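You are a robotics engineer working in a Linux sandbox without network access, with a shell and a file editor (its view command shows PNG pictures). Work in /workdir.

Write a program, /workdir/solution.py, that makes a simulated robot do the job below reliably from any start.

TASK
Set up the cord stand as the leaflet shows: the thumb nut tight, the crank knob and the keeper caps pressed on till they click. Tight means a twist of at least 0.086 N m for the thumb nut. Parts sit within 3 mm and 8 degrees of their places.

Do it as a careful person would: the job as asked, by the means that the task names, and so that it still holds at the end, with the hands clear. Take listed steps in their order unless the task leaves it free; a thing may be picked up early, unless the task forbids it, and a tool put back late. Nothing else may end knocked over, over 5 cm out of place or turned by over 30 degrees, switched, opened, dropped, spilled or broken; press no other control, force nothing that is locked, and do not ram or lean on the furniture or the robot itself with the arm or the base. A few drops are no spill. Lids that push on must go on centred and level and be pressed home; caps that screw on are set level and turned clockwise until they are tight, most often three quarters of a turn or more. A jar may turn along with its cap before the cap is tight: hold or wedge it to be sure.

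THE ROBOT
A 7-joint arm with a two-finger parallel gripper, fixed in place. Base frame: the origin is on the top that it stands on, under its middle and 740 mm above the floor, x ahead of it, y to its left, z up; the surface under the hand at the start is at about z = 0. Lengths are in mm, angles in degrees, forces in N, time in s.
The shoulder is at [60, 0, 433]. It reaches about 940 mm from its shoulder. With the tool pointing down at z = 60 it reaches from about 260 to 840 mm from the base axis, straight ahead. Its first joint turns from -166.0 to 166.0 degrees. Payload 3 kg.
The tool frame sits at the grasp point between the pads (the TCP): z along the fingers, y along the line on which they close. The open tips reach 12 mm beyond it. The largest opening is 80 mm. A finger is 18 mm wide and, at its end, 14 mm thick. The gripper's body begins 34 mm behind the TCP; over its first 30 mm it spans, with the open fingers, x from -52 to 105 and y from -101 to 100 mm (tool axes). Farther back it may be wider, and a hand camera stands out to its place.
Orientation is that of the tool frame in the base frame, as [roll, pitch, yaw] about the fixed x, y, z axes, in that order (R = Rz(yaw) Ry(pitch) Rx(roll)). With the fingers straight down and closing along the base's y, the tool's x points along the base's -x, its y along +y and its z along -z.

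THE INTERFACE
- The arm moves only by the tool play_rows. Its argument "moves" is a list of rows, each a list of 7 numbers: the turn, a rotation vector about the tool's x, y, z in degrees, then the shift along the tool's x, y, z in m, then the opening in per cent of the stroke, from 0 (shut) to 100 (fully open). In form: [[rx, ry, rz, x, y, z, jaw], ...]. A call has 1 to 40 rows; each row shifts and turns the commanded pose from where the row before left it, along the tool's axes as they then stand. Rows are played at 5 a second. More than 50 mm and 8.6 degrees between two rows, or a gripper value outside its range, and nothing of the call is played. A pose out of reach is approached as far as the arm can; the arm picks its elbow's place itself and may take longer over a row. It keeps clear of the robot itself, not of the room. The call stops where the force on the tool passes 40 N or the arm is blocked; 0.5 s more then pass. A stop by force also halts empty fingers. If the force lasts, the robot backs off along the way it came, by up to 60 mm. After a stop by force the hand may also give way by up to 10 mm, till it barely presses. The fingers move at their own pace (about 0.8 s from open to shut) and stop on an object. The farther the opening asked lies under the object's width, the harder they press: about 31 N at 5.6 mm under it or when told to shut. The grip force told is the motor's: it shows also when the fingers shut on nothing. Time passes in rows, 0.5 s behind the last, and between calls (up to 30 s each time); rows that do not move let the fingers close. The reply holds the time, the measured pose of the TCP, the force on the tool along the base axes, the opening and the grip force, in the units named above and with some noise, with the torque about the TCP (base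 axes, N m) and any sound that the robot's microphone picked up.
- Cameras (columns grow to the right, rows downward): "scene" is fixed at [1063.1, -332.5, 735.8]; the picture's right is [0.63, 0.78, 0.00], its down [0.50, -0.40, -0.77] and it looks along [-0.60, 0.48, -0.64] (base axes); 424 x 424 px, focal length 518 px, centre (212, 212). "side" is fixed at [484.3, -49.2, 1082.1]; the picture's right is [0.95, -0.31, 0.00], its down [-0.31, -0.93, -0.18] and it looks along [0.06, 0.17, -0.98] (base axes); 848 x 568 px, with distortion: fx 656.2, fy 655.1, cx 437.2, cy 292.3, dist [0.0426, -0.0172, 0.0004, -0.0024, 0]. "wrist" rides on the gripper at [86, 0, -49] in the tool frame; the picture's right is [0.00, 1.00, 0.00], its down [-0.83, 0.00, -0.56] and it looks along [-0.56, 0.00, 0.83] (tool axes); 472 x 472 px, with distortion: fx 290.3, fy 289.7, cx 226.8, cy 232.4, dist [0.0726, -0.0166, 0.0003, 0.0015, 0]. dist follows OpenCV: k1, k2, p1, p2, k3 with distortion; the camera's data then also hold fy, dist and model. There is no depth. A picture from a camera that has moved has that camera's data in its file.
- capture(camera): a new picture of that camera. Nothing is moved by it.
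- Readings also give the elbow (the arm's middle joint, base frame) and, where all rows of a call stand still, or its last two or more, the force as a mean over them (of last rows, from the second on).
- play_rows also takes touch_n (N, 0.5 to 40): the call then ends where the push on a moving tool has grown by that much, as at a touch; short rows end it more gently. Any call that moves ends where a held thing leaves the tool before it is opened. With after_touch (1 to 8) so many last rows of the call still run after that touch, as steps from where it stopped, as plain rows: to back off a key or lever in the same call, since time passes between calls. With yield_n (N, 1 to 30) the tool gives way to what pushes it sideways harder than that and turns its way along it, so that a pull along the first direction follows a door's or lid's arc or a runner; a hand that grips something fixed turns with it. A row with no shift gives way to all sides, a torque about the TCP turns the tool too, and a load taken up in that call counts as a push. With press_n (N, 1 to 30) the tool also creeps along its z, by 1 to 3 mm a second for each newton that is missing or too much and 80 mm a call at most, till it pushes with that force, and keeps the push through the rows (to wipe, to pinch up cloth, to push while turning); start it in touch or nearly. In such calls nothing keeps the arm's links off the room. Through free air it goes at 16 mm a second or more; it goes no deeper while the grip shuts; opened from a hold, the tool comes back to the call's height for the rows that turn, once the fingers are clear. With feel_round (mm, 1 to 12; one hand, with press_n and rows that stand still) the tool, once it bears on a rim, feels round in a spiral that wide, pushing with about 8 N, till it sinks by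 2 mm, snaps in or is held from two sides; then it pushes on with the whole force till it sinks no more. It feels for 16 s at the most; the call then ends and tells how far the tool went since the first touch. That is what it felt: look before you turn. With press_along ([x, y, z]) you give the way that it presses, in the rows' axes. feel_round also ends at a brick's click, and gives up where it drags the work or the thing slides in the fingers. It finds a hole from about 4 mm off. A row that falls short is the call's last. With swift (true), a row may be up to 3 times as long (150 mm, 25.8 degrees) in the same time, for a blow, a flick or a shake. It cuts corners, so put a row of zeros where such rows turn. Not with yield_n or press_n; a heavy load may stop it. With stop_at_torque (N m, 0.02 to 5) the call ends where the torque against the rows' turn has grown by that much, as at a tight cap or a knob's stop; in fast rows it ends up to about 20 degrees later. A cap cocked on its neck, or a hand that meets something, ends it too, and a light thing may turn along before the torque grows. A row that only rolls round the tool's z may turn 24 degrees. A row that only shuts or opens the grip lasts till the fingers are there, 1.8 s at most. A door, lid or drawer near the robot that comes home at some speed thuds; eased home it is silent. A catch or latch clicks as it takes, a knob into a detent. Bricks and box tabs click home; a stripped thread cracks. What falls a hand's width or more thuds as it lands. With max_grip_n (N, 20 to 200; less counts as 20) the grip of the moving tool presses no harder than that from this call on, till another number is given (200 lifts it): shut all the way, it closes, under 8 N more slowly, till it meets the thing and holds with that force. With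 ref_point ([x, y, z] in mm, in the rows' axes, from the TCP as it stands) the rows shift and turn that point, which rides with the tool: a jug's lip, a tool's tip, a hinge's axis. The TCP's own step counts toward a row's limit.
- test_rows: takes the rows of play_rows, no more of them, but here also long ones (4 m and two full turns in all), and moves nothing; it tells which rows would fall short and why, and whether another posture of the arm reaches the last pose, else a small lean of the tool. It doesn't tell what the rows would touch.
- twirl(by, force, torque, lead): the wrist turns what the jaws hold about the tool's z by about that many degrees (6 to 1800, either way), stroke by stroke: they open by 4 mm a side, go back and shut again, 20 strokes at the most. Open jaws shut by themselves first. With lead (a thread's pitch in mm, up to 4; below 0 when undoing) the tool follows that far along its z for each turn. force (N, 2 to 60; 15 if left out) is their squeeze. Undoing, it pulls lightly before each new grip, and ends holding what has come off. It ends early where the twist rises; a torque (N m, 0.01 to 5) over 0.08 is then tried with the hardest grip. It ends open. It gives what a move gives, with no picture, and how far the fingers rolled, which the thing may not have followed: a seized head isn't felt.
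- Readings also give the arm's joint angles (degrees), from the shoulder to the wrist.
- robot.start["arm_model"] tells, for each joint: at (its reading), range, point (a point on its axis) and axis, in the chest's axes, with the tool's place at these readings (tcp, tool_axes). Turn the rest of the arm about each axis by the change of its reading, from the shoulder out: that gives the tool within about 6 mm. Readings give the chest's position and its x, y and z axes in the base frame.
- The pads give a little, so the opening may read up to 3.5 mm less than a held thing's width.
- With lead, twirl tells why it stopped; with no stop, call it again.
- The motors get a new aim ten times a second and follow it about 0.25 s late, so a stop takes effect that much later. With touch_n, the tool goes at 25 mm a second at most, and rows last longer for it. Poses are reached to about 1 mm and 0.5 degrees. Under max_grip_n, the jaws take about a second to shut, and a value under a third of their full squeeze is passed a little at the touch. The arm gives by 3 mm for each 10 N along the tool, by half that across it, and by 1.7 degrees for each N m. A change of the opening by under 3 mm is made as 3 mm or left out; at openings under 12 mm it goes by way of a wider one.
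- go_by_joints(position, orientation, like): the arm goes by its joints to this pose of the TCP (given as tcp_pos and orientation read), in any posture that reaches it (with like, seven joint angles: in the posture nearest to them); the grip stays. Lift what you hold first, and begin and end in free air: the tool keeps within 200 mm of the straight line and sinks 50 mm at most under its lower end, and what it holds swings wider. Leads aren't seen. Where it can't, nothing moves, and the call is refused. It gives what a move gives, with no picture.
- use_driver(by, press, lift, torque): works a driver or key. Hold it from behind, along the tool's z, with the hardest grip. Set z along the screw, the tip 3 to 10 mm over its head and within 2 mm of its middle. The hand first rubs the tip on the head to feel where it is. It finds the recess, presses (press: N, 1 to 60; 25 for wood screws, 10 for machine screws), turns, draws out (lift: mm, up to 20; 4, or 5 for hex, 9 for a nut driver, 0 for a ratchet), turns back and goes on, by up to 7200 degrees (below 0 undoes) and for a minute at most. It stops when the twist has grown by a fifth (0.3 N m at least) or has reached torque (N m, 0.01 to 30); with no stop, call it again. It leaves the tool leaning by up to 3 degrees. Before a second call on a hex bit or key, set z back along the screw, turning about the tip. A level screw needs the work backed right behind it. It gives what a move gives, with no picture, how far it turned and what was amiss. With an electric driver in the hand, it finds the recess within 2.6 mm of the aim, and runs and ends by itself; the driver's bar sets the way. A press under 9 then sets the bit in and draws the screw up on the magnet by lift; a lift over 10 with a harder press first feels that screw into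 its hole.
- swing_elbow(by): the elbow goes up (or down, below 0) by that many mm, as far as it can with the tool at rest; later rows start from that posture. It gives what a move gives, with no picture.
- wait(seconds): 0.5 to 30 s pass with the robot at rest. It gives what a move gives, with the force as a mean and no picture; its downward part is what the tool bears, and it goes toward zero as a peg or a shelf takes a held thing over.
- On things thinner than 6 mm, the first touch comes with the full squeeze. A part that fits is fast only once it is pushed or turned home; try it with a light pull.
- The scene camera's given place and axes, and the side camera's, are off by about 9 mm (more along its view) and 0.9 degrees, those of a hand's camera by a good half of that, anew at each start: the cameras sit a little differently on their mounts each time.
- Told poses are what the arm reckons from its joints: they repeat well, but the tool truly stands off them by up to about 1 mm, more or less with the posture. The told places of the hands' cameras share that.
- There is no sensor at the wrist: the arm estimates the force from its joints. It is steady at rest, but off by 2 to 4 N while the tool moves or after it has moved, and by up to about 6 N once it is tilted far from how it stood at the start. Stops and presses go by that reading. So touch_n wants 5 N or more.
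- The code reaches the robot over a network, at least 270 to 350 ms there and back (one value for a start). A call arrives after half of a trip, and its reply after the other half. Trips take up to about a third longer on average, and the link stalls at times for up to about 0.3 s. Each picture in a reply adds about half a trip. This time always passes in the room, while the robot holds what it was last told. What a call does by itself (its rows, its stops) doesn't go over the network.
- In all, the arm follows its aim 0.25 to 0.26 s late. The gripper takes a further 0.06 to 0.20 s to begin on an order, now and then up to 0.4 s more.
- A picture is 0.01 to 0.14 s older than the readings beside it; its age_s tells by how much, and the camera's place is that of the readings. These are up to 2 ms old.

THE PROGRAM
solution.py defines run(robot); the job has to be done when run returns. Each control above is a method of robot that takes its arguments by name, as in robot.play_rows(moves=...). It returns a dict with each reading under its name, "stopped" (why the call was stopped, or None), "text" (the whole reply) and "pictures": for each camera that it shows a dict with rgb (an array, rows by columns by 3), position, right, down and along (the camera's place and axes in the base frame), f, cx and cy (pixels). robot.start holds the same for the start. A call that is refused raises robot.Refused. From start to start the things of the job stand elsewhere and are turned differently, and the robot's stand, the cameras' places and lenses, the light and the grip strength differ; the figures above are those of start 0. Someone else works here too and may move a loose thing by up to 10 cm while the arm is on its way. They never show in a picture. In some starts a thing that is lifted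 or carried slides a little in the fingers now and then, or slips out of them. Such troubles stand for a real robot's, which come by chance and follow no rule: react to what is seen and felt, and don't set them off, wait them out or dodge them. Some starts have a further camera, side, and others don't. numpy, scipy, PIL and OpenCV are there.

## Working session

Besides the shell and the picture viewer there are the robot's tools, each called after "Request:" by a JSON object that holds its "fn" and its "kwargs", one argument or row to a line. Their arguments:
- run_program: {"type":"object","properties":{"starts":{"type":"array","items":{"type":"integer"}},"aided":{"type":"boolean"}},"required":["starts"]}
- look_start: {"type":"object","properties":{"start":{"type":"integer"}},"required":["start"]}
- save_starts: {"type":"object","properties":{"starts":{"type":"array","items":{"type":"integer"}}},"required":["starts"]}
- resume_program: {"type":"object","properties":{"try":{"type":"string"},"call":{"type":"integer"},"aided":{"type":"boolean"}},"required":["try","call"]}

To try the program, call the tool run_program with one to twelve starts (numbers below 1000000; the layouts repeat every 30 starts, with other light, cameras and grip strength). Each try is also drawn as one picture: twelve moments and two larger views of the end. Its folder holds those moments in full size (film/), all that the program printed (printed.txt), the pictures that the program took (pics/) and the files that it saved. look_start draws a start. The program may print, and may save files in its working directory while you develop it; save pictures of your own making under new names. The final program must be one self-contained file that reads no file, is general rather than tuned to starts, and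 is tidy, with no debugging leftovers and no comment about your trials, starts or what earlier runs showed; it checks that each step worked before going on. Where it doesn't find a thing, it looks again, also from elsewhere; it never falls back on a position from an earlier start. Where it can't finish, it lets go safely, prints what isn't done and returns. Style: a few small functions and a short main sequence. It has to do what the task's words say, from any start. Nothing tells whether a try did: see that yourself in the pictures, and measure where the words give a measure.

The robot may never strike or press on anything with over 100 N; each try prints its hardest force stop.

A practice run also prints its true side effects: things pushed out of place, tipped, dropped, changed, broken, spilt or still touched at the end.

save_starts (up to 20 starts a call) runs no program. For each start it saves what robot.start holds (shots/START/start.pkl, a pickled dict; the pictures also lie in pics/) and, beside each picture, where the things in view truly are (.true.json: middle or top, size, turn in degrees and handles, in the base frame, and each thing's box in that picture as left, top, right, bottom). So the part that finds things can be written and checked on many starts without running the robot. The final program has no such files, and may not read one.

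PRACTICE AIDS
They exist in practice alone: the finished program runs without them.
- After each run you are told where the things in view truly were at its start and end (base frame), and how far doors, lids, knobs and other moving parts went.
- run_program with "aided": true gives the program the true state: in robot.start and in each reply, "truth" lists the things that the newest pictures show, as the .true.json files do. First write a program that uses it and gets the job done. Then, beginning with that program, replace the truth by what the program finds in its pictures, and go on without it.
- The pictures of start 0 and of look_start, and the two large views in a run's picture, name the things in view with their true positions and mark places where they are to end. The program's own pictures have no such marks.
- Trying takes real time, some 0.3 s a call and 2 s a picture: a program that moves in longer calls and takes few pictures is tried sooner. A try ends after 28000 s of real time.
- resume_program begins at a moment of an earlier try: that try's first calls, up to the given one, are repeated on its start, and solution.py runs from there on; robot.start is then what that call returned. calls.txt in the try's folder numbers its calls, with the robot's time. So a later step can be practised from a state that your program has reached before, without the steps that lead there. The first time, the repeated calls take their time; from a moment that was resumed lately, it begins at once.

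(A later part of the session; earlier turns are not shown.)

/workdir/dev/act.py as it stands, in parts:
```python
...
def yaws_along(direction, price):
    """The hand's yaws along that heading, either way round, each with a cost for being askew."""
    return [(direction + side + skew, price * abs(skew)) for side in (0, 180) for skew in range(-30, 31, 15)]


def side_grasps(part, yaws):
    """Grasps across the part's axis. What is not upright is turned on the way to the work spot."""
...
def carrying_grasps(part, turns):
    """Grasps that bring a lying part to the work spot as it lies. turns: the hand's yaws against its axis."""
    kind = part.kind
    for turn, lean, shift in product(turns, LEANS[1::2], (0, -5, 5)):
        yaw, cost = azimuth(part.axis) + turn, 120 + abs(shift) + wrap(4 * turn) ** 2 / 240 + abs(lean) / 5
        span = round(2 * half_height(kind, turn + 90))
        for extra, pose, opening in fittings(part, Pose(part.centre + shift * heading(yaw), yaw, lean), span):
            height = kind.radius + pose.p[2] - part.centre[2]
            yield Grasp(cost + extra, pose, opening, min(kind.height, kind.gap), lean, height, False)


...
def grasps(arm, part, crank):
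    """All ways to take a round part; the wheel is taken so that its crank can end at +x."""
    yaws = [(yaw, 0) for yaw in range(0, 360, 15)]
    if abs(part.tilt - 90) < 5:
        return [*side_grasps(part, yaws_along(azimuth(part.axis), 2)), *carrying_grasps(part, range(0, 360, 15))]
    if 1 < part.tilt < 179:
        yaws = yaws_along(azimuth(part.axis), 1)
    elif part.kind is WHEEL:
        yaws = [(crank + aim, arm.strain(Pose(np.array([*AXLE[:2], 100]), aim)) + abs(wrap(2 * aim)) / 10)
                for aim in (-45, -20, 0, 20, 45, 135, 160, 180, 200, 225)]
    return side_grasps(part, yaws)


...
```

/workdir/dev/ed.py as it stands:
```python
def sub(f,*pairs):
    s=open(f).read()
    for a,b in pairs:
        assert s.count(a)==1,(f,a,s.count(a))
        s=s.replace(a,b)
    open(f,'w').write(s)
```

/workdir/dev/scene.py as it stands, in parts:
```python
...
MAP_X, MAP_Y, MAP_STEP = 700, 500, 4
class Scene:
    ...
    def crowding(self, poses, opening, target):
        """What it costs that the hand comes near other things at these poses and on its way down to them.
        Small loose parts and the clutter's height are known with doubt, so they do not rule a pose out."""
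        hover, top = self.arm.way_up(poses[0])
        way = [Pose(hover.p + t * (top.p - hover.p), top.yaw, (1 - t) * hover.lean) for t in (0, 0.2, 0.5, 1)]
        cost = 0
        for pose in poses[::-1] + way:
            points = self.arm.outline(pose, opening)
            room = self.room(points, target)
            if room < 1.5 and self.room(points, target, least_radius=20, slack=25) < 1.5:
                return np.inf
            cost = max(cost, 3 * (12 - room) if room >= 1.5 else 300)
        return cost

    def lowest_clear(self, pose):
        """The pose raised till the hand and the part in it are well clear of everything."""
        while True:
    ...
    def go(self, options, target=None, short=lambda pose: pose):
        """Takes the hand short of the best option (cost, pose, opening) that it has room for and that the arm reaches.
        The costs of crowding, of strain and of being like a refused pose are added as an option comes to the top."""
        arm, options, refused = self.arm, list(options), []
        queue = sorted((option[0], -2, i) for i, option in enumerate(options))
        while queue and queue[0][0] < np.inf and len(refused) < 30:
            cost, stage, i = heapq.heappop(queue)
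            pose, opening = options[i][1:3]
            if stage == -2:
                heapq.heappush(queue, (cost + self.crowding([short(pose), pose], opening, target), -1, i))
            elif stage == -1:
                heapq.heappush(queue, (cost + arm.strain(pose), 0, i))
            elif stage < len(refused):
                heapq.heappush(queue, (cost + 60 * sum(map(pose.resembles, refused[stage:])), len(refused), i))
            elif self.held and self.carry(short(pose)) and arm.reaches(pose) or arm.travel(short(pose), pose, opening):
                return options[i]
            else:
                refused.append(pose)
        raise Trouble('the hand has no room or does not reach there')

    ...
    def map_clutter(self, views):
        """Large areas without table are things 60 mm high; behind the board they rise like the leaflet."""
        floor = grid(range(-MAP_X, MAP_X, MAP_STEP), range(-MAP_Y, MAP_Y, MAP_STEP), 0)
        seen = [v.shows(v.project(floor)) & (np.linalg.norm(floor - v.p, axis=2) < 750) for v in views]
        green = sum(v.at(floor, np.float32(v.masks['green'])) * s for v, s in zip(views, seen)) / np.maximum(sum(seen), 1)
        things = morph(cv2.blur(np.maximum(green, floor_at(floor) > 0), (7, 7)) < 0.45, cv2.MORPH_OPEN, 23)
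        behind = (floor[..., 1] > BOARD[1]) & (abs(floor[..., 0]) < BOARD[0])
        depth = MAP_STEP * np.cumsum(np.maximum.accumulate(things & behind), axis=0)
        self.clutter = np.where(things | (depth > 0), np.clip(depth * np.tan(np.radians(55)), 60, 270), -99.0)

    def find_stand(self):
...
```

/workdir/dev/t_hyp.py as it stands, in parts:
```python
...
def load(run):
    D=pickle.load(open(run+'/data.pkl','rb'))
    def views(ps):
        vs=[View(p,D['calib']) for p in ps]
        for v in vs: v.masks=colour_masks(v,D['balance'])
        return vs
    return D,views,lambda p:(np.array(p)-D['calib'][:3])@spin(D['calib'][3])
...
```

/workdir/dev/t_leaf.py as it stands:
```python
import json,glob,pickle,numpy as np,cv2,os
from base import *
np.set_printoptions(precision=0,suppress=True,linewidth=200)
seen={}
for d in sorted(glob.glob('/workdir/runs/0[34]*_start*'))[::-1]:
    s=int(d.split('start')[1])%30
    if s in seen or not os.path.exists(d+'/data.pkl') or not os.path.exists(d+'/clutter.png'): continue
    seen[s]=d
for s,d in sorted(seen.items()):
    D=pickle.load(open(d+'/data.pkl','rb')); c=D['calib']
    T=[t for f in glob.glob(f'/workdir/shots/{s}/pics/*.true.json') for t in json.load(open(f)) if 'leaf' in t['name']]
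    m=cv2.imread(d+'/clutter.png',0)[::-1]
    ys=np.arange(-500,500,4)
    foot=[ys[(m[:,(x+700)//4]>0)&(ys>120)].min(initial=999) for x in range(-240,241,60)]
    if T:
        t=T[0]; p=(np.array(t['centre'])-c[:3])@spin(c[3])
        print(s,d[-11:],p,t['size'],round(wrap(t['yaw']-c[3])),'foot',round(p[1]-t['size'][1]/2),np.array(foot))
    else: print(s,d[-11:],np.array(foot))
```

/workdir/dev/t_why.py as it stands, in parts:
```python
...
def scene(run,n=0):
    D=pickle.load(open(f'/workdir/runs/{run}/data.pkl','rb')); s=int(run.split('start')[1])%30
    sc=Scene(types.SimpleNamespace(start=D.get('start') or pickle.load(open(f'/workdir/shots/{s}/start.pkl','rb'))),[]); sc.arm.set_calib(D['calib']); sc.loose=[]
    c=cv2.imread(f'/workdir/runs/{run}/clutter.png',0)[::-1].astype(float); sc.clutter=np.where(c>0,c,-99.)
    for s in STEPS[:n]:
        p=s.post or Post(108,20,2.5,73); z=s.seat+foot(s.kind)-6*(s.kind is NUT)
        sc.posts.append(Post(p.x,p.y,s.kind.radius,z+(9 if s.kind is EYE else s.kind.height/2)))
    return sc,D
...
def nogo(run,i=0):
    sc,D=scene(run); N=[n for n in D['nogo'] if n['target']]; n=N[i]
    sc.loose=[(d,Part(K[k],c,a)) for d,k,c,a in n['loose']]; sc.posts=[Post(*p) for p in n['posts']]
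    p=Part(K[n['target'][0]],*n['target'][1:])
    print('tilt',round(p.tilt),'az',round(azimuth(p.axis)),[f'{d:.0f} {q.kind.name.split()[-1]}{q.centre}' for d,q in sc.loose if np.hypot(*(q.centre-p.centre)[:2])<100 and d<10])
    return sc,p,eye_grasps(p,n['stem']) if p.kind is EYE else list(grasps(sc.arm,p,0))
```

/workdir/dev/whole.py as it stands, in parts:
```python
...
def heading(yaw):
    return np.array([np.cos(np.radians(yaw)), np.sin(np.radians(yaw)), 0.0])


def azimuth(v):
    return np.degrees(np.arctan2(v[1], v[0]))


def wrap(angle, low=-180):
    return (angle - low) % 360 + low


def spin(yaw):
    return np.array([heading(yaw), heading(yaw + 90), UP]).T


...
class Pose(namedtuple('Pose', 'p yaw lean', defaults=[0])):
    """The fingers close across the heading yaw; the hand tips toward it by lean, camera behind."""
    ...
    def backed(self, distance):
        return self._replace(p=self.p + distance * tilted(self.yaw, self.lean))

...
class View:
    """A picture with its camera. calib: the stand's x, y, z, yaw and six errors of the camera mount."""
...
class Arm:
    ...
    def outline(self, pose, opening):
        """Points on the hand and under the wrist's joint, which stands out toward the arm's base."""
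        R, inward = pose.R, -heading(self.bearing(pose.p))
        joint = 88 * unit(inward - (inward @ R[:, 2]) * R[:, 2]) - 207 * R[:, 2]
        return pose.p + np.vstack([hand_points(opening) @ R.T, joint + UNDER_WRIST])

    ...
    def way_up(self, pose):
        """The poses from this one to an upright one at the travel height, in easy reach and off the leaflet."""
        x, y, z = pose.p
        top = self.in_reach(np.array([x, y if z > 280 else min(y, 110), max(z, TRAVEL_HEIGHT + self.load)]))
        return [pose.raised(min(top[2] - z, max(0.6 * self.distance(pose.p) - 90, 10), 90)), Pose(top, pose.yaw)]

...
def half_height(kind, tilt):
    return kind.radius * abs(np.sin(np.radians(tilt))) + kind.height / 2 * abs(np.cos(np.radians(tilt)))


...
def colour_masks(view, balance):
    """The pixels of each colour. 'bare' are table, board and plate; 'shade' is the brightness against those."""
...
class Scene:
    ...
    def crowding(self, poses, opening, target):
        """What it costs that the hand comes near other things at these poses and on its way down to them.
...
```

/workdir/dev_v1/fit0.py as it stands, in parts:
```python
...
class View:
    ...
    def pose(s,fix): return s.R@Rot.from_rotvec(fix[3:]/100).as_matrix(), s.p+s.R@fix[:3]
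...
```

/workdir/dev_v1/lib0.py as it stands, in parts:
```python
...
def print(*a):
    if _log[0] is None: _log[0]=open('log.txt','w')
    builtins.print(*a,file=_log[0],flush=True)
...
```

```bash
cd /workdir/dev; sed -i "s/for t in json.load(open(f)) if/for t in json.load(open(f))['things'] if/" t_leaf.py; timeout 200 python3 t_leaf.py
```

```text
1 044_start61 [-48. 267. 133.] [420.0, 193.0, 265.0] 1 foot 171 [228 208 196 208 244 244 240 288 396]
2 045_start62 [192 176 160 220 252 264 288 368 400]
3 045_start63 [264 224 200 184 164 252 300 292 400]
6 044_start66 [ 10. 247. 133.] [420.0, 193.0, 265.0] 3 foot 150 [196 180 152 172 188 216 248 264 452]
7 044_start67 [204 200 236 268 280 304 368 400 412]
8 045_start68 [200 208 220 252 280 284 400 400 408]
9 045_start69 [ 73. 275. 133.] [420.0, 193.0, 265.0] -2 foot 179 [420 308 232 220 232 232 256 256 276]
10 044_start70 [ -1. 270. 133.] [420.0, 193.0, 265.0] 0 foot 174 [212 176 160 152 184 240 264 280 396]
11 045_start71 [232 232 220 232 260 272 296 332 400]
12 035_start12 [ 47. 282. 133.] [420.0, 193.0, 265.0] 1 foot 185 [300 228 232 188 228 252 300 300 308]
13 045_start73 [-42. 279. 133.] [420.0, 193.0, 265.0] 2 foot 182 [244 228 212 224 252 260 260 296 436]
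14 038_start14 [-29. 277. 133.] [420.0, 193.0, 265.0] 2 foot 180 [184 168 172 220 252 292 296 396 396]
15 045_start75 [-94. 246. 133.] [420.0, 193.0, 265.0] 3 foot 150 [188 148 152 168 208 224 388 380 388]
16 044_start76 [440 244 236 192 212 236 272 324 312]
17 035_start17 [244 216 240 228 264 260 276 444 464]
19 045_start79 [-48. 288. 133.] [420.0, 193.0, 265.0] 1 foot 192 [252 232 224 232 244 256 276 304 440]
20 038_start20 [999 248 228 188 184 180 180 268 264]
21 038_start21 [192 184 256 252 280 308 404 400 412]
22 044_start82 [308 232 228 192 220 240 288 276 288]
23 030_start23 [232 208 216 236 236 256 272 416 408]
24 038_start24 [999 220 220 176 224 228 260 296 296]
26 037_start26 [176 156 184 192 224 244 276 292 400]
27 038_start27 [-82. 276. 133.] [420.0, 193.0, 265.0] 1 foot 180 [232 200 224 216 248 240 428 408 420]
28 038_start28 [220 192 192 192 204 252 260 264 416]
29 038_start29 [-29. 280. 133.] [420.0, 193.0, 265.0] -1 foot 184 [268 248 220 236 240 260 256 292 304]
```

```bash
cd /workdir/dev; cat t_replay.py; cat t_hyp.py; ls ../runs/045_start62/pics | head -5; ls ../runs/045_start62/pics | wc -l; du -sh ../runs; df -h /workdir | tail -1
```

```text
"""replays the last pictures of an unaided run, with the calibration of a dev run of the same start"""
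import json,os
from t_why import *
from PIL import Image
def views(run,D,n):
    d=f'/workdir/runs/{run}/pics/'; out=[]
    for f in sorted((x for x in os.listdir(d) if x.endswith('wrist.png')),key=lambda x:int(x.split('_')[0]))[-n:]:
        p=json.load(open(d+f[:-3]+'json')); p['rgb']=np.array(Image.open(d+f).convert('RGB')); v=View(p,D['calib']); v.masks=colour_masks(v,D['balance']); out.append(v)
    return out
if __name__=='__main__':
    sc,D=scene('042_start52',10); sc.balance=D['balance']; sc.needed=[SPOOL,CAP]
    V=views('041_start52',D,3)
    for v in V: sc.note(v)
    print([f'{d:.0f} {q.kind.name.split()[-1]}{q.centre}' for d,q in sc.loose])
    H=hypotheses(V,SPOOL,np.array([-168,173,25.]))
    for c,m,p in H: print(round(c,1),round(m,1),p.centre,round(p.tilt),round(azimuth(p.axis)))
    p=settled(H[0][2]); sc.forget(p)
    W=list(grasps(sc.arm,p,0)); print(len(W),[f'{d:.0f} {q.kind.name.split()[-1]}{q.centre}' for d,q in sc.loose])
    print(sum(sc.crowding([g.pose.backed(45),g.pose],g.opening,p)<np.inf for g in W[::10]))
    sc.loose=[]
    print(sum(sc.crowding([g.pose.backed(45),g.pose],g.opening,p)<np.inf for g in W[::10]))
import pickle,sys,glob,numpy as np
from vis import *
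import vis
np.set_printoptions(precision=1,suppress=True)
K={k.name:k for k in vars(vis).values() if isinstance(k,Kind)}
def load(run):
    D=pickle.load(open(run+'/data.pkl','rb'))
    def views(ps):
        vs=[View(p,D['calib']) for p in ps]
        for v in vs: v.masks=colour_masks(v,D['balance'])
        return vs
    return D,views,lambda p:(np.array(p)-D['calib'][:3])@spin(D['calib'][3])
if __name__=='__main__':
  import collections
  R=collections.defaultdict(list)
  for run in sorted(glob.glob('/workdir/runs/01[34]_*')):
    D,views,loc=load(run)
    for name,c,axis,ps,truth in D.get('seat') or []:
        vs=views(ps); part=Part(K[name],c,axis)
        f,share=fit_edges(vs,part,part.motions(3))
        R[name].append((min(part.cover(v) for v in vs),max(part.cover(v) for v in vs),share,np.hypot(*(f.centre-c)[:2]),(f.centre-c)[2]))
  for n,r in R.items():
    r=np.array(r); print(n,len(r),'min',np.round(r.min(0),2).tolist(),'max',np.round(r.max(0),2).tolist())
000_scene.json
000_scene.png
000_side.json
000_side.png
000_wrist.json
550
11G	../runs
/dev/vda        252G   12G   70G  15% /
```

```bash
cd /workdir/dev; cat > t_map.py <<'E'
import json,os,glob
from t_why import *
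from PIL import Image
def first(run,D,n=17):
    d=f'/workdir/runs/{run}/pics/'; out=[]
    for f in sorted((x for x in os.listdir(d) if x.endswith('wrist.png')),key=lambda x:int(x.split('_')[0]))[1:n+1]:
        p=json.load(open(d+f[:-3]+'json')); p['rgb']=np.array(Image.open(d+f).convert('RGB')); v=View(p,D['calib']); v.masks=colour_masks(v,D['balance']); out.append(v)
    return out
RUNS={}
for d in sorted(glob.glob('/workdir/runs/0[34]*_start*')):
    if os.path.exists(d+'/data.pkl') and os.path.exists(d+'/clutter.png'): RUNS[int(d.split('start')[1])%30]=os.path.basename(d)
if __name__=='__main__':
    rows=[]
    for s in (2,9,19,15):
        sc,D=scene(RUNS[s]); V=first(RUNS[s],D)
        row=[]
        for v in (V[0],V[2],V[6],V[7]):
            a=v.picture['rgb'].copy(); b=a.copy(); b[v.masks['green']]=(0,0,255)
            row.append(cv2.resize(a,None,fx=.45,fy=.45)); row.append(cv2.resize(b,None,fx=.45,fy=.45))
        rows.append(np.hstack(row))
    cv2.imwrite('/tmp/a.png',np.vstack(rows)[...,::-1])
E
timeout 200 python3 t_map.py
```

```text
(no output)
```

View /tmp/a.png

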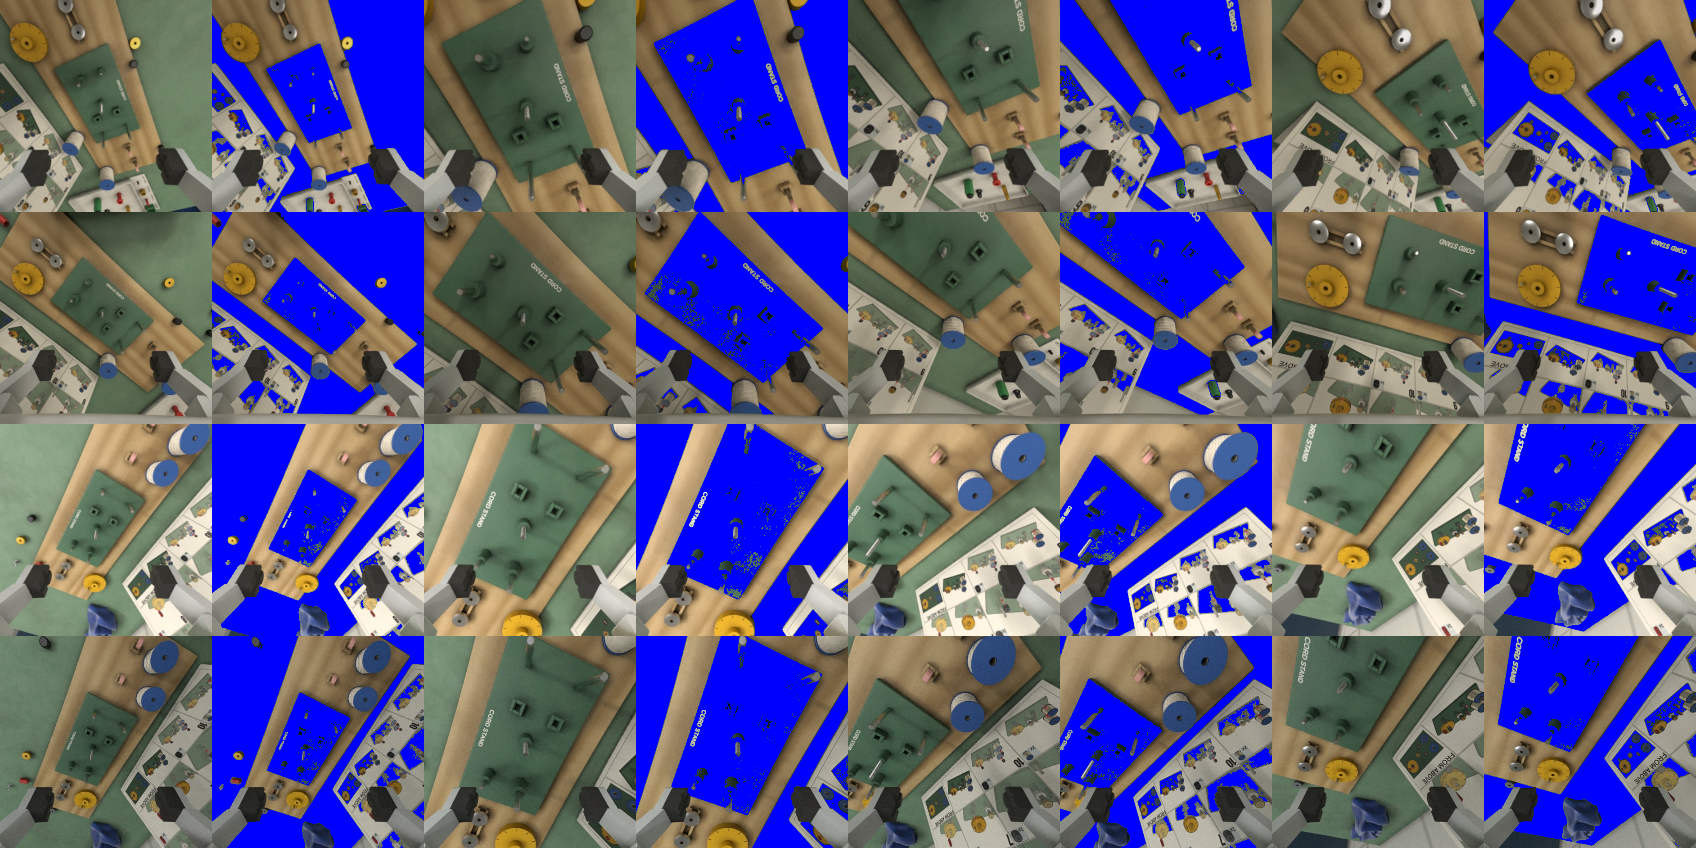

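```bash
cd /workdir/dev; python3 - <<'E'
from ed import sub
sub('scene.py',('''        """Large areas without table are things 60 mm high; behind the board they rise like the leaflet."""''','''        """Large areas without table are things 60 mm high. From the first long strip behind the board, the leaflet rises."""'''),
('''        behind = (floor[..., 1] > BOARD[1]) & (abs(floor[..., 0]) < BOARD[0])
        depth = MAP_STEP * np.cumsum(np.maximum.accumulate(things & behind), axis=0)
        self.clutter = np.where(things | (depth > 0), np.clip(depth * np.tan(np.radians(55)), 60, 270), -99.0)
''','''        paper = (cv2.blur(green, (41, 1)) < 0.55) & (floor[..., 1] > BOARD[1] + 20) & (abs(floor[..., 0]) < BOARD[0] + 20)
        depth = MAP_STEP * np.cumsum(np.maximum.accumulate(paper), axis=0)
        self.clutter = np.where(things | (depth > 0), np.clip(depth * np.tan(np.radians(55)), 60 * things, 270), -99.0)
'''))
E
cat > t_map2.py <<'E'
from t_map import *
np.set_printoptions(precision=0,suppress=True,linewidth=200)
ims=[]
for s,run in sorted(RUNS.items()):
    sc,D=scene(run); V=first(run,D); sc.map_clutter(V); c=D['calib']
    T=[t for f in glob.glob(f'/workdir/shots/{s}/pics/*.true.json') for t in json.load(open(f))['things'] if 'leaf' in t['name']]
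    ys=np.arange(-500,500,4); m=sc.clutter
    foot=[ys[(m[:,(x+700)//4]>0)&(ys>120)].min(initial=999) for x in range(-300,301,50)]
    p=(np.array(T[0]['centre'])-c[:3])@spin(c[3]) if T else np.zeros(3)
    print(s,f'x {p[0]-210:.0f}..{p[0]+210:.0f} foot {p[1]-96.5:.0f}' if T else '',np.array(foot))
E
timeout 400 python3 t_map2.py
```

```text
1 x -258..162 foot 171 [144 144 144 172 172 176 176 176 176 180 252 292 208]
2  [144 192 180 148 144 184 184 188 188 188 192 364 204]
3  [296 272 196 188 188 184 164 184 184 184 184 184 180]
6 x -200..220 foot 150 [228 208 148 148 148 148 152 156 156 160 160 168 168]
7  [192 192 192 192 192 192 192 192 192 364 404 408 204]
8  [144 176 176 176 172 172 172 148 144 144 144 148 156]
9 x -137..283 foot 179 [412 412 300 144 144 188 184 184 180 180 180 176 176]
10 x -211..209 foot 174 [144 220 176 172 148 156 176 176 176 176 176 332 204]
11  [144 240 188 188 188 188 192 192 192 192 192 372 208]
12 x -163..257 foot 185 [144 148 144 188 188 188 188 188 188 188 188 192 188]
13 x -252..168 foot 182 [208 184 180 184 184 184 188 188 192 192 276 312 208]
14 x -239..181 foot 180 [204 180 176 144 160 184 184 184 188 188 368 336 204]
15 x -304..116 foot 150 [144 144 148 148 152 156 160 160 164 252 272 352 204]
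16  [408 320 256 184 184 184 188 188 188 192 192 192 192]
17  [192 192 192 188 188 188 188 188 188 192 308 332 208]
19 x -258..162 foot 192 [196 192 192 196 196 196 196 200 200 200 296 320 208]
20  [352 312 252 192 188 184 180 176 172 172 168 164 164]
21  [192 192 188 152 144 180 180 180 180 360 408 392 204]
22  [144 144 144 192 188 184 184 180 176 172 172 172 168]
23  [188 188 184 184 180 176 176 172 172 276 288 356 204]
24  [144 144 236 176 176 176 176 176 180 180 180 184 184]
26  [272 168 152 152 180 180 180 180 180 180 180 180 180]
27 x -292..128 foot 180 [144 180 180 184 184 180 184 184 184 196 296 340 208]
28  [144 144 144 192 192 192 192 192 192 192 192 384 208]
29 x -239..181 foot 184 [144 144 144 192 188 188 188 188 184 184 144 144 148]
```

```bash
cd /workdir/dev; python3 - <<'E'
from ed import sub
sub('scene.py',('''        paper = (cv2.blur(green, (41, 1)) < 0.55) & (floor[..., 1] > BOARD[1] + 20) & (abs(floor[..., 0]) < BOARD[0] + 20)
        depth = MAP_STEP * np.cumsum(np.maximum.accumulate(paper), axis=0)
        self.clutter = np.where(things | (depth > 0), np.clip(depth * np.tan(np.radians(55)), 60 * things, 270), -99.0)
''','''        x, y = floor[..., 0], floor[..., 1]
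        paper = (cv2.blur(green, (41, 1)) < 0.55) & (y > BOARD[1] + 20) & (abs(x) < BOARD[0] + 20)
        feet = MAP_Y - MAP_STEP * np.maximum.accumulate(paper).sum(0)
        leaflet = (y - np.maximum(feet, np.median(feet[abs(x[0]) < PLATE[0]]) - 8)) * np.tan(np.radians(55))
        self.clutter = np.where(things | (leaflet > 0), np.clip(leaflet, 60 * things, 270), -99.0)
'''),
('''                refused.append(pose)
''','''                refused += [pose] * (10 if arm.bumps > bumps else 1)
'''))
E
grep -n "stopped" ../runs/045_start62/log.txt | grep -v "touch" | sed -E 's/.*(stopped in row|stopped)/\1/' | cut -c1-200 | sort | uniq -c | sort -rn | head; cat spy.py | head -40; timeout 400 python3 t_map2.py
```

```text
      5 stopped in row 7: the force on the tool passed its limit at 40 N (the readings are from after the stop); the commanded pose is now the measured one']
      2 stopped in row 6: the force on the tool passed its limit at 40 N (the readings are from after the stop); the commanded pose is now the measured one']
      1 stopped: the twist at the wrist rose to the torque asked for']
      1 stopped in row 5: the held thing left the tool; the commanded pose is now the measured one']
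      1 stopped in row 5: the held thing left the tool; the commanded pose is now the measured one
      1 stopped in row 16: the held thing left the tool; the commanded pose is now the measured one']
      1 stopped in row 16: the held thing left the tool; the commanded pose is now the measured one
"""development wrapper: logs calls, stores pictures"""
import pickle,builtins,numpy as np,time,traceback
np.set_printoptions(precision=1,suppress=True,linewidth=200)
_f=[None]
def log(*a):
    if _f[0] is None: _f[0]=open('log.txt','w')
    builtins.print(*a,file=_f[0],flush=True)
SKIP=('time','tcp_pos','orientation','force','ft_torque','finger_gap','gripper_force','joint angles','elbow','chest position','chest axes',"joints allow a turn about the tool's z of",'mean force')
class Spy:
    def __init__(s,robot,verbose=True):
        s._r=robot; s.start=robot.start; s.Refused=robot.Refused; s.n=0; s.last=robot.start; s.verbose=verbose; s.truth=robot.start.get('truth'); s.tests=0
    def __getattr__(s,name):
        f=getattr(s._r,name)
        def call(**kw):
            r=f(**kw); s.n+=1
            if 'truth' in r and r['truth']: s.truth=r['truth']
            if name=='test_rows':
                s.tests+=1
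                if r.get('would fall short') and s.verbose: log('      test:',r['text'][:130].replace('\n',' | '))
            elif name!='capture':
                s.last=r
                if 'heard' in r['text'] and not s.__dict__.get('hk'): s.hk=1; log('KEYS',{k:v for k,v in r.items() if 'hear' in k})
                ex=[l.replace("the force on the tool changed by as much as was asked; the commanded pose now lies on the row's line, as far along as the tool got",'TOUCH')[:260] for l in r['text'].split('\n') if l.split(':')[0] not in SKIP]
                if s.verbose: log(f'   #{s.n}',name,len(kw.get('moves',[])),{k:v for k,v in kw.items() if k not in('moves','position','orientation','like')} or '',f"t={r['time']:.0f}",r['tcp_pos'],'F',r['force'],'gap',r['finger_gap'],r['gripper_force'],'J',[round(j) for j in r['joint angles']],ex or '')
            return r
        return call
1 x -258..162 foot 171 [172 172 172 176 176 180 180 180 180 184 256 296 212]
2  [180 196 180 160 168 188 188 192 192 192 196 368 208]
3  [300 276 200 192 192 184 164 184 188 188 188 188 184]
6 x -200..220 foot 150 [232 208 152 152 148 152 156 160 160 164 164 172 172]
7  [196 196 196 196 196 196 196 196 196 368 404 412 208]
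8  [168 180 180 180 176 176 176 168 168 168 168 168 168]
9 x -137..283 foot 179 [412 416 304 180 180 192 188 188 184 184 184 180 180]
10 x -211..209 foot 174 [172 220 180 172 148 156 180 180 180 180 180 336 208]
11  [188 240 192 192 192 192 196 196 196 196 196 376 212]
12 x -163..257 foot 185 [184 184 184 192 192 192 192 192 192 192 192 196 192]
13 x -252..168 foot 182 [212 188 184 188 188 188 192 192 196 196 280 316 212]
14 x -239..181 foot 180 [208 184 176 160 180 188 188 188 192 192 372 340 208]
15 x -304..116 foot 150 [156 156 152 152 156 160 164 164 168 256 276 356 208]
16  [408 324 260 188 188 188 192 192 192 196 196 196 196]
17  [196 196 196 192 192 192 192 192 192 196 312 336 212]
19 x -258..162 foot 192 [200 196 196 200 200 200 200 204 204 204 300 324 212]
20  [356 316 256 196 192 188 184 180 176 176 176 176 176]
21  [196 192 188 176 176 184 184 184 184 364 408 396 208]
22  [180 180 180 196 192 188 188 184 180 180 180 180 180]
23  [192 192 188 188 184 180 180 176 176 280 292 360 208]
24  [172 172 236 180 180 176 180 180 184 184 184 188 188]
26  [276 176 152 176 180 184 184 184 184 184 184 184 184]
27 x -292..128 foot 180 [180 184 184 188 188 184 188 188 188 200 300 344 212]
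28  [188 188 188 192 192 192 196 196 196 196 196 388 212]
29 x -239..181 foot 184 [184 184 184 196 192 192 192 192 188 188 184 184 184]
```

```bash
cd /workdir/dev; python3 - <<'E'
from ed import sub
sub('scene.py',('(10 if arm.bumps > bumps else 1)',"(10 if arm.reply['stopped'] else 1)"))
E
cat slips.py; cat > t_land.py <<'E'
import glob,re,numpy as np,pickle,os
from base import *
n=0;starts=0;out=[]
for d in sorted(glob.glob('/workdir/runs/0*_start*')):
    f=d+'/log.txt'
    if not os.path.exists(f) or int(d[14:17])<20: continue
    L=open(f).read()
    if '! DROP' in L: continue
    m=re.search(r'calib (\[.*\])',L)
    if not m: continue
    c=eval(m.group(1)); starts+=1; kind=''
    for l in L.split('\n'):
        if l.startswith('> mount'): kind=' '.join(l.split()[2:4])
        if 'left the tool' in l:
            p=re.search(r't=\d+ (\[[^]]*\])',l); q=(np.array(eval(p.group(1)))-c[:3])@spin(c[3])
            out.append((d[14:],kind,q.round().tolist()))
print(starts,len(out))
for o in out:
    if abs(o[2][0])<150 and abs(o[2][1])<85: print(o)
E
timeout 100 python3 t_land.py
```

```text
import re,glob,sys
for d in sorted(sum([glob.glob(f'/workdir/runs/{p}_*') for p in sys.argv[1:]],[])):
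    try: L=open(d+'/log.txt').read().split('\n')
    except Exception: continue
    kind='?'; t0=None; held=False; lifts=0; out=[]; inj=False; p0=None
    for l in L:
        if l.startswith('> mount'): kind=l.split()[-4]
        if l.startswith('! DROP'): inj=True
        m=re.search(r't=(\d+) \[([^]]*)\].*gap ([\d.]+) ([\d.]+)',l)
        if not m: continue
        t,gap,f=int(m[1]),float(m[3]),float(m[4]); p=[float(x) for x in m[2].split(',')]
        if not held and gap>3 and f>15: held=True; t0=t; p0=p; lifts+=1; inj=False
        elif held and (gap<3 or f<10):
            held=False
            if gap<3 and not inj: out.append(f'{kind}#{lifts}+{t-t0}s z{p[2]:.0f} {l.split()[1][:4]}')
    if lifts: print(d[-11:].strip('/'),lifts,'lifts',out or '')Traceback (most recent call last):
  File "/workdir/dev/t_land.py", line 15, in <module>
    p=re.search(r't=\d+ (\[[^]]*\])',l); q=(np.array(eval(p.group(1)))-c[:3])@spin(c[3])
                                                          ^^^^^^^
AttributeError: 'NoneType' object has no attribute 'group'
```

```bash
cd /workdir/dev; sed -i "s/if 'left the tool' in l:/if 'left the tool' in l and 't=' in l:/" t_land.py; timeout 100 python3 t_land.py; timeout 100 python3 slips.py 03[5-8] 042 043 | cut -c1-150 | tail -50
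```

```text
38 29
('024_start2', 'guide eye', [-45.0, 30.0, 208.0])
('036_start7', 'pinch roller', [79.0, -34.0, 92.0])
('036_start7', 'cord spool', [-97.0, 38.0, 142.0])
('037_start11', 'measuring wheel', [139.0, 47.0, 142.0])
('037_start7', 'crank knob', [-0.0, -37.0, 127.0])
('042_start52', 'cord spool', [-98.0, 38.0, 154.0])
035_start10 22 lifts ['spring#5+10s z178 go_b', 'knob#12+11s z184 go_b']
035_start11 21 lifts ['knob#16+9s z183 go_b']
035_start12 20 lifts 
035_start17 23 lifts ['nut#7+11s z176 go_b', 'wheel#11+6s z176 play', 'knob#13+14s z67 play']
035_start24 13 lifts ['spring#5+5s z179 play']
035_start7 4 lifts ['disc#4+6s z173 play']
036_start11 38 lifts ['wheel#10+1s z65 play', 'knob#14+4s z74 play']
036_start24 24 lifts 
036_start26 22 lifts 
036_start7 38 lifts ['roller#11+6s z92 play', 'knob#17+5s z57 play', 'spool#23+24s z223 go_b']
037_start11 26 lifts ['wheel#10+5s z142 play']
037_start26 28 lifts 
037_start7 23 lifts ['knob#16+5s z127 play']
038_start14 18 lifts 
038_start19 18 lifts 
038_start20 18 lifts 
038_start21 19 lifts 
038_start24 19 lifts ['knob#9+9s z49 play']
038_start27 20 lifts 
038_start28 21 lifts 
038_start29 20 lifts 
042_start45 6 lifts 
042_start46 10 lifts ['nut#6+5s z66 play']
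042_start52 21 lifts 
043_start45 18 lifts 
043_start46 17 lifts 
```

```bash
cd /workdir/dev; python3 - <<'E'
from ed import sub
sub('act.py',('''    """Grasps that bring a lying part to the work spot as it lies. turns: the hand's yaws against its axis."""''',
'''    """Grasps that bring a part to the work spot as it lies. turns: the hand's yaws against its axis."""'''),
('''        span = round(2 * half_height(kind, turn + 90))
''','''        span = round(2 * half_height(kind, np.degrees(np.arccos(part.axis @ heading(yaw + 90) / 1.0001))))
'''),
('''            height = kind.radius + pose.p[2] - part.centre[2]
''','''            height = half_height(kind, part.tilt) + pose.p[2] - part.centre[2]
'''),
('''    if abs(part.tilt - 90) < 5:
        return [*side_grasps(part, yaws_along(azimuth(part.axis), 2)), *carrying_grasps(part, range(0, 360, 15))]
    if 1 < part.tilt < 179:
        yaws = yaws_along(azimuth(part.axis), 1)
    elif part.kind is WHEEL:
''','''    if 1 < part.tilt < 179:
        return [*side_grasps(part, yaws_along(azimuth(part.axis), 2)), *carrying_grasps(part, range(0, 360, 15))]
    if part.kind is WHEEL:
'''))
E
cat > t_ng.py <<'E'
from t_why import *
for run in sys.argv[1:]:
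    sc,p,W=nogo(run)
    ok=[(round(g.cost+c),round(g.cost),round(wrap(g.pose.yaw)),g.pose.lean,g.width,g.opening,g.pose.p) for g in W for c in [sc.crowding([g.pose.backed(45),g.pose],g.opening,p)] if c<np.inf]
    print(run,p.kind.name,p.centre,len(W),len(ok),sorted(ok,key=lambda o:o[0])[:4])
E
timeout 500 python3 t_ng.py 045_start63 045_start71 045_start79 044_start76; grep -h "  hyp" ../runs/045_start63/log.txt | tail -2;  grep -h "  hyp" ../runs/045_start71/log.txt | tail -2;  grep -h "  hyp" ../runs/045_start79/log.txt | tail -2; grep -h "  hyp" ../runs/044_start76/log.txt | tail -2
```

```text
tilt 0 az 0 ['-10 nut[ -5.5 -40.8  27.5]']
045_start63 thumb nut [ -5.5 -40.8  27.5] 2496 0 []
tilt 0 az 0 ['-10 disc[-13.  -35.1  24. ]']
045_start71 tension disc [-13.  -35.1  24. ] 1344 0 []
tilt 90 az 104 ['-10 cap[-17.   -7.4  31. ]']
045_start79 keeper cap [-17.   -7.4  31. ] 3552 0 []
tilt 0 az 0 ['1 eye[-42.9  33.3  54. ]', '0 disc[-60.3  -0.3  24. ]', '2 roller[-51.  -11.5  28. ]', '2 spring[-70.3   0.8  29. ]', '-10 eye[-72.6   5.3  25. ]']
044_start76 guide eye [-72.6   5.3  25. ] 1472 0 []
  hyp c-6.2 m7.7 t0 | c0.8 m5.8 t2 | c1.1 m7.3 t0 thumb nut@[ -5.5 -40.9  25.7] t0 az0 truth d=[-1.2 -0.6  4.3] tilt 180 yaw -125
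  hyp c-4.6 m10.6 t0 | c2.7 m9.1 t8 | c4.1 m9.1 t28 thumb nut@[ -5.5 -41.1  25.7] t0 az0 truth d=[-1.2 -0.5  4.3] tilt 180 yaw -125
  hyp c-8.1 m11.1 t0 | c14.8 m24.7 t90 | c18.2 m22.5 t90 tension disc@[-13.  -35.1  25.1] t0 az0 truth d=[0.3 0.9 0.9] tilt 180 yaw -105
  hyp c-7.7 m11.7 t0 | c12.7 m24.4 t90 | c17.7 m22.9 t90 tension disc@[-13.  -35.   24.9] t0 az0 truth d=[0.4 0.9 1.1] tilt 180 yaw -105
  hyp c-0.7 m21.7 t90 | c1.4 m21.2 t90 | c1.4 m20.8 t0 keeper cap@[-16.4  -7.2  32.7] t90 az104 truth d=[-0.9 -0.7  0.3] tilt 90 yaw -165
  hyp c-1.2 m20.6 t0 | c3.2 m19.9 t90 | c3.7 m19.6 t90 keeper cap@[-16.3  -5.2  29. ] t0 az0 truth d=[-0.9 -2.7  4. ] tilt 90 yaw -165
  hyp c-6.8 m7.1 t0 | c-1.6 m12.6 t90 | c-0.2 m14.6 t90 guide eye@[-72.4   5.4  26. ] t0 az0 truth d=[12.4 -7.7  1. ] tilt 90 yaw 149
  hyp c-6.3 m7.3 t0 | c-1.7 m13.5 t90 | c-0.4 m12.8 t90 guide eye@[-72.5   5.3  26.1] t0 az0 truth d=[12.6 -7.6  0.9] tilt 90 yaw 149
```

```bash
cd /workdir/dev; cat > t_ng2.py <<'E'
from t_why import *
for run in sys.argv[1:]:
    sc,p,W=nogo(run); sc.loose=[]
    res=[]
    P=np.array([q for q in sc.posts if np.hypot(q.x-p.centre[0],q.y-p.centre[1])>p.kind.gap/2+5])
    for g in W:
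        pts=sc.arm.outline(g.pose,g.opening); x,y,z=pts[pts[:,2]<125].T[:,:,None]
        gaps=np.maximum(np.hypot(x-P[:,0],y-P[:,1])-P[:,2],z-P[:,3])
        i,j=np.unravel_index(gaps.argmin(),gaps.shape)
        res.append((round(gaps.min(),1),round(wrap(g.pose.yaw)),g.pose.lean,g.opening,g.pose.p[2].round(),P[j].tolist(),((pts[pts[:,2]<125][i]-g.pose.p)@g.pose.R).round().tolist(),round(sc.crowding([g.pose.backed(45),g.pose],g.opening,p),0) if gaps.min()>1.5 else ''))
    res.sort(key=lambda r:-r[0]); seen=set()
    for r in res:
        if r[1:3] not in seen and len(seen)<8: seen.add(r[1:3]); print(r)
E
timeout 500 python3 t_ng2.py 045_start63 045_start71 044_start76
```

```text
tilt 0 az 0 ['-10 nut[ -5.5 -40.8  27.5]']
(np.float64(1.5), -150, 5, 43, np.float64(39.0), [-40.0, -30.0, 14.0, 37.0], [-9.0, -26.0, 0.0], '')
(np.float64(0.9), -150, 0, 43, np.float64(38.0), [2.0, 0.0, 6.0, 77.0], [20.0, -32.0, -38.0], '')
(np.float64(0.8), 30, -5, 43, np.float64(39.0), [2.0, 0.0, 3.0, 93.0], [-33.0, 28.0, -51.0], '')
(np.float64(0.6), 30, 0, 43, np.float64(38.0), [2.0, 0.0, 3.0, 93.0], [-26.0, 28.0, -45.0], '')
(np.float64(0.4), 30, -10, 34, np.float64(40.0), [-40.0, -30.0, 9.0, 70.0], [11.0, 29.0, -26.0], '')
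(np.float64(0.4), -150, 10, 34, np.float64(40.0), [-40.0, -30.0, 9.0, 70.0], [-11.0, -29.0, -26.0], '')
(np.float64(0.3), -60, 10, 43, np.float64(40.0), [80.0, 20.0, 4.0, 84.0], [14.0, 101.0, -38.0], '')
(np.float64(0.2), 120, -20, 43, np.float64(37.0), [-40.0, -30.0, 14.0, 37.0], [-9.0, 26.0, 12.0], '')
tilt 0 az 0 ['-10 disc[-13.  -35.1  24. ]']
(np.float64(-1.0), 30, 0, 48, np.float64(35.0), [-40.0, -30.0, 9.0, 70.0], [15.0, 13.0, -34.0], '')
(np.float64(-1.0), -150, 0, 48, np.float64(35.0), [-40.0, 30.0, 9.0, 70.0], [9.0, -78.0, -34.0], '')
(np.float64(-1.7), -150, -5, 48, np.float64(35.0), [-40.0, 30.0, 9.0, 70.0], [9.0, -71.0, -34.0], '')
(np.float64(-1.9), 30, 5, 48, np.float64(35.0), [2.0, 0.0, 3.0, 93.0], [-26.0, 22.0, -45.0], '')
(np.float64(-2.0), 15, -5, 48, np.float64(35.0), [-98.0, -38.0, 4.0, 91.0], [80.0, 20.0, -53.0], '')
(np.float64(-2.0), -165, 5, 48, np.float64(35.0), [-40.0, -30.0, 9.0, 70.0], [-15.0, -13.0, -34.0], '')
(np.float64(-2.2), 30, -5, 48, np.float64(35.0), [-40.0, -30.0, 9.0, 70.0], [15.0, 13.0, -34.0], '')
(np.float64(-2.2), -150, 5, 48, np.float64(35.0), [-40.0, -30.0, 9.0, 70.0], [-15.0, -19.0, -34.0], '')
tilt 0 az 0 ['1 eye[-42.9  33.3  54. ]', '0 disc[-60.3  -0.3  24. ]', '2 roller[-51.  -11.5  28. ]', '2 spring[-70.3   0.8  29. ]', '-10 eye[-72.6   5.3  25. ]']
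(np.float64(1.4), -6, 5, 36, np.float64(35.0), [-40.0, 30.0, 9.0, 70.0], [-20.0, 25.0, -38.0], '')
(np.float64(0.7), -66, 50, 29, np.float64(37.0), [-40.0, -30.0, 14.0, 37.0], [-11.0, -14.0, -14.0], '')
(np.float64(0.1), -66, 40, 29, np.float64(37.0), [-40.0, -30.0, 14.0, 37.0], [-9.0, -15.0, -6.0], '')
(np.float64(-0.6), -6, 10, 36, np.float64(36.0), [-40.0, 30.0, 9.0, 70.0], [-15.0, 26.0, -35.0], '')
(np.float64(-0.9), 174, -5, 36, np.float64(35.0), [-98.0, 38.0, 4.0, 91.0], [-33.0, -28.0, -45.0], '')
(np.float64(-0.9), -36, 10, 17, np.float64(36.0), [-40.0, 30.0, 9.0, 70.0], [11.0, 32.0, -14.0], '')
(np.float64(-0.9), -36, 20, 17, np.float64(37.0), [2.0, 0.0, 3.0, 93.0], [-20.0, 38.0, -54.0], '')
(np.float64(-0.9), -6, -10, 20, np.float64(36.0), [-40.0, -30.0, 14.0, 37.0], [-9.0, -24.0, 12.0], '')
```

```bash
cd /workdir/dev; python3 - <<'E'
from ed import sub
sub('scene.py',('''        Small loose parts and the clutter's height are known with doubt, so they do not rule a pose out."""
        hover, top = self.arm.way_up(poses[0])
        way = [Pose(hover.p + t * (top.p - hover.p), top.yaw, (1 - t) * hover.lean) for t in (0, 0.2, 0.5, 1)]
        cost = 0
        for pose in poses[::-1] + way:
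            points = self.arm.outline(pose, opening)
            room = self.room(points, target)
            if room < 1.5 and self.room(points, target, least_radius=20, slack=25) < 1.5:
                return np.inf
            cost = max(cost, 3 * (12 - room) if room >= 1.5 else 300)
        return cost
''','''        Small loose parts and the clutter's height are known with doubt, so they do not rule a pose out.
        Nor does a graze at the last pose, to which the hand feels its way."""
        hover, top = self.arm.way_up(poses[0])
        way = [Pose(hover.p + t * (top.p - hover.p), top.yaw, (1 - t) * hover.lean) for t in (0, 0.2, 0.5, 1)]
        cost = 0
        for i, pose in enumerate(poses[::-1] + way):
            points = self.arm.outline(pose, opening)
            room = self.room(points, target)
            overlap = 1.5 - self.room(points, target, least_radius=20, slack=25) if room < 1.5 else 0
            if overlap > (0 if i else 4):
                return np.inf
            cost = max(cost, 3 * (12 - room) if room >= 1.5 else 300 + 60 * max(overlap, 0))
        return cost
'''))
E
timeout 500 python3 t_ng.py 045_start63 045_start71 045_start79 044_start76 | cut -c1-500; cat t_cov.py
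```

```text
tilt 0 az 0 ['-10 nut[ -5.5 -40.8  27.5]']
045_start63 thumb nut [ -5.5 -40.8  27.5] 2496 162 [(349, 48, -150, 5, 25, 43, array([ -5.5, -40.8,  39.2])), (350, 16, -150, 0, 25, 43, array([ -5.5, -40.8,  38.5])), (365, 64, -150, 5, 25, 34, array([ -5.5, -40.8,  39.2])), (366, 32, -150, 0, 25, 34, array([ -5.5, -40.8,  38.5]))]
tilt 0 az 0 ['-10 disc[-13.  -35.1  24. ]']
045_start71 tension disc [-13.  -35.1  24. ] 1344 18 [(450, 0, 30, 0, 30, 48, array([-13. , -35.1,  35. ])), (450, 0, -150, 0, 30, 48, array([-13. , -35.1,  35. ])), (522, 31, -150, -5, 30, 48, array([-13. , -35.1,  35.2])), (526, 16, 30, 0, 30, 39, array([-13. , -35.1,  35. ]))]
tilt 90 az 104 ['-10 cap[-17.   -7.4  31. ]']
045_start79 keeper cap [-17.   -7.4  31. ] 3552 0 []
tilt 0 az 0 ['1 eye[-42.9  33.3  54. ]', '0 disc[-60.3  -0.3  24. ]', '2 roller[-51.  -11.5  28. ]', '2 spring[-70.3   0.8  29. ]', '-10 eye[-72.6   5.3  25. ]']
044_start76 guide eye [-72.6   5.3  25. ] 1472 188 [(549, 200, -66, 50, 8, 29, array([-46.8, -13.5,  37.1])), (551, 242, -6, 5, 18, 36, array([-71.4,   4.2,  35.2])), (554, 205, -66, 50, 8, 29, array([-48.8,  -8.9,  37.1])), (567, 258, -6, 5, 18, 27, array([-71.4,   4.2,  35.2]))]
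"""share of random drops on and round the plate for which the hand has room"""
from t_why import *
import time
rng=np.random.default_rng(0)
def clear(sc,pts,r): return sc.room(np.array(pts))>r
def trial(n,N=14):
    sc,D=scene('042_start52',n); kind=STEPS[n].kind; bad=[]; t=time.time(); k=0
    while k<N:
        c=np.r_[rng.uniform(-125,125),rng.uniform(-68,68),21.]; az=rng.uniform(0,360)
        if kind is EYE:
            stem=heading(az); c[2]=25; p=Part(EYE,c,UP)
            if not(clear(sc,[c],9) and clear(sc,[c+s*stem for s in (15,25,34)],4)): continue
            W=eye_grasps(p,stem)
        else:
            tilt=90*(kind is not DISC and rng.random()<0.7); c[2]+=half_height(kind,tilt); p=Part(kind,c,tilted(az,tilt))
            if not clear(sc,circle(c,UP,max(kind.radius,kind.height/2),12)[:,:3],0): continue
            W=list(grasps(sc.arm,p,0))
        k+=1; W.sort(key=lambda g:g.cost)
        if not any(sc.crowding([g.pose.backed(45),g.pose],g.opening,p)<np.inf and sc.arm.strain(g.pose)<np.inf for g in W): bad.append((int(c[0]),int(c[1]),round(p.tilt)))
    print(n,kind.name,f'{len(bad)}/{N}',bad,f'{time.time()-t:.0f}s',flush=True)
for n in map(int,sys.argv[1:]): trial(n)
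```

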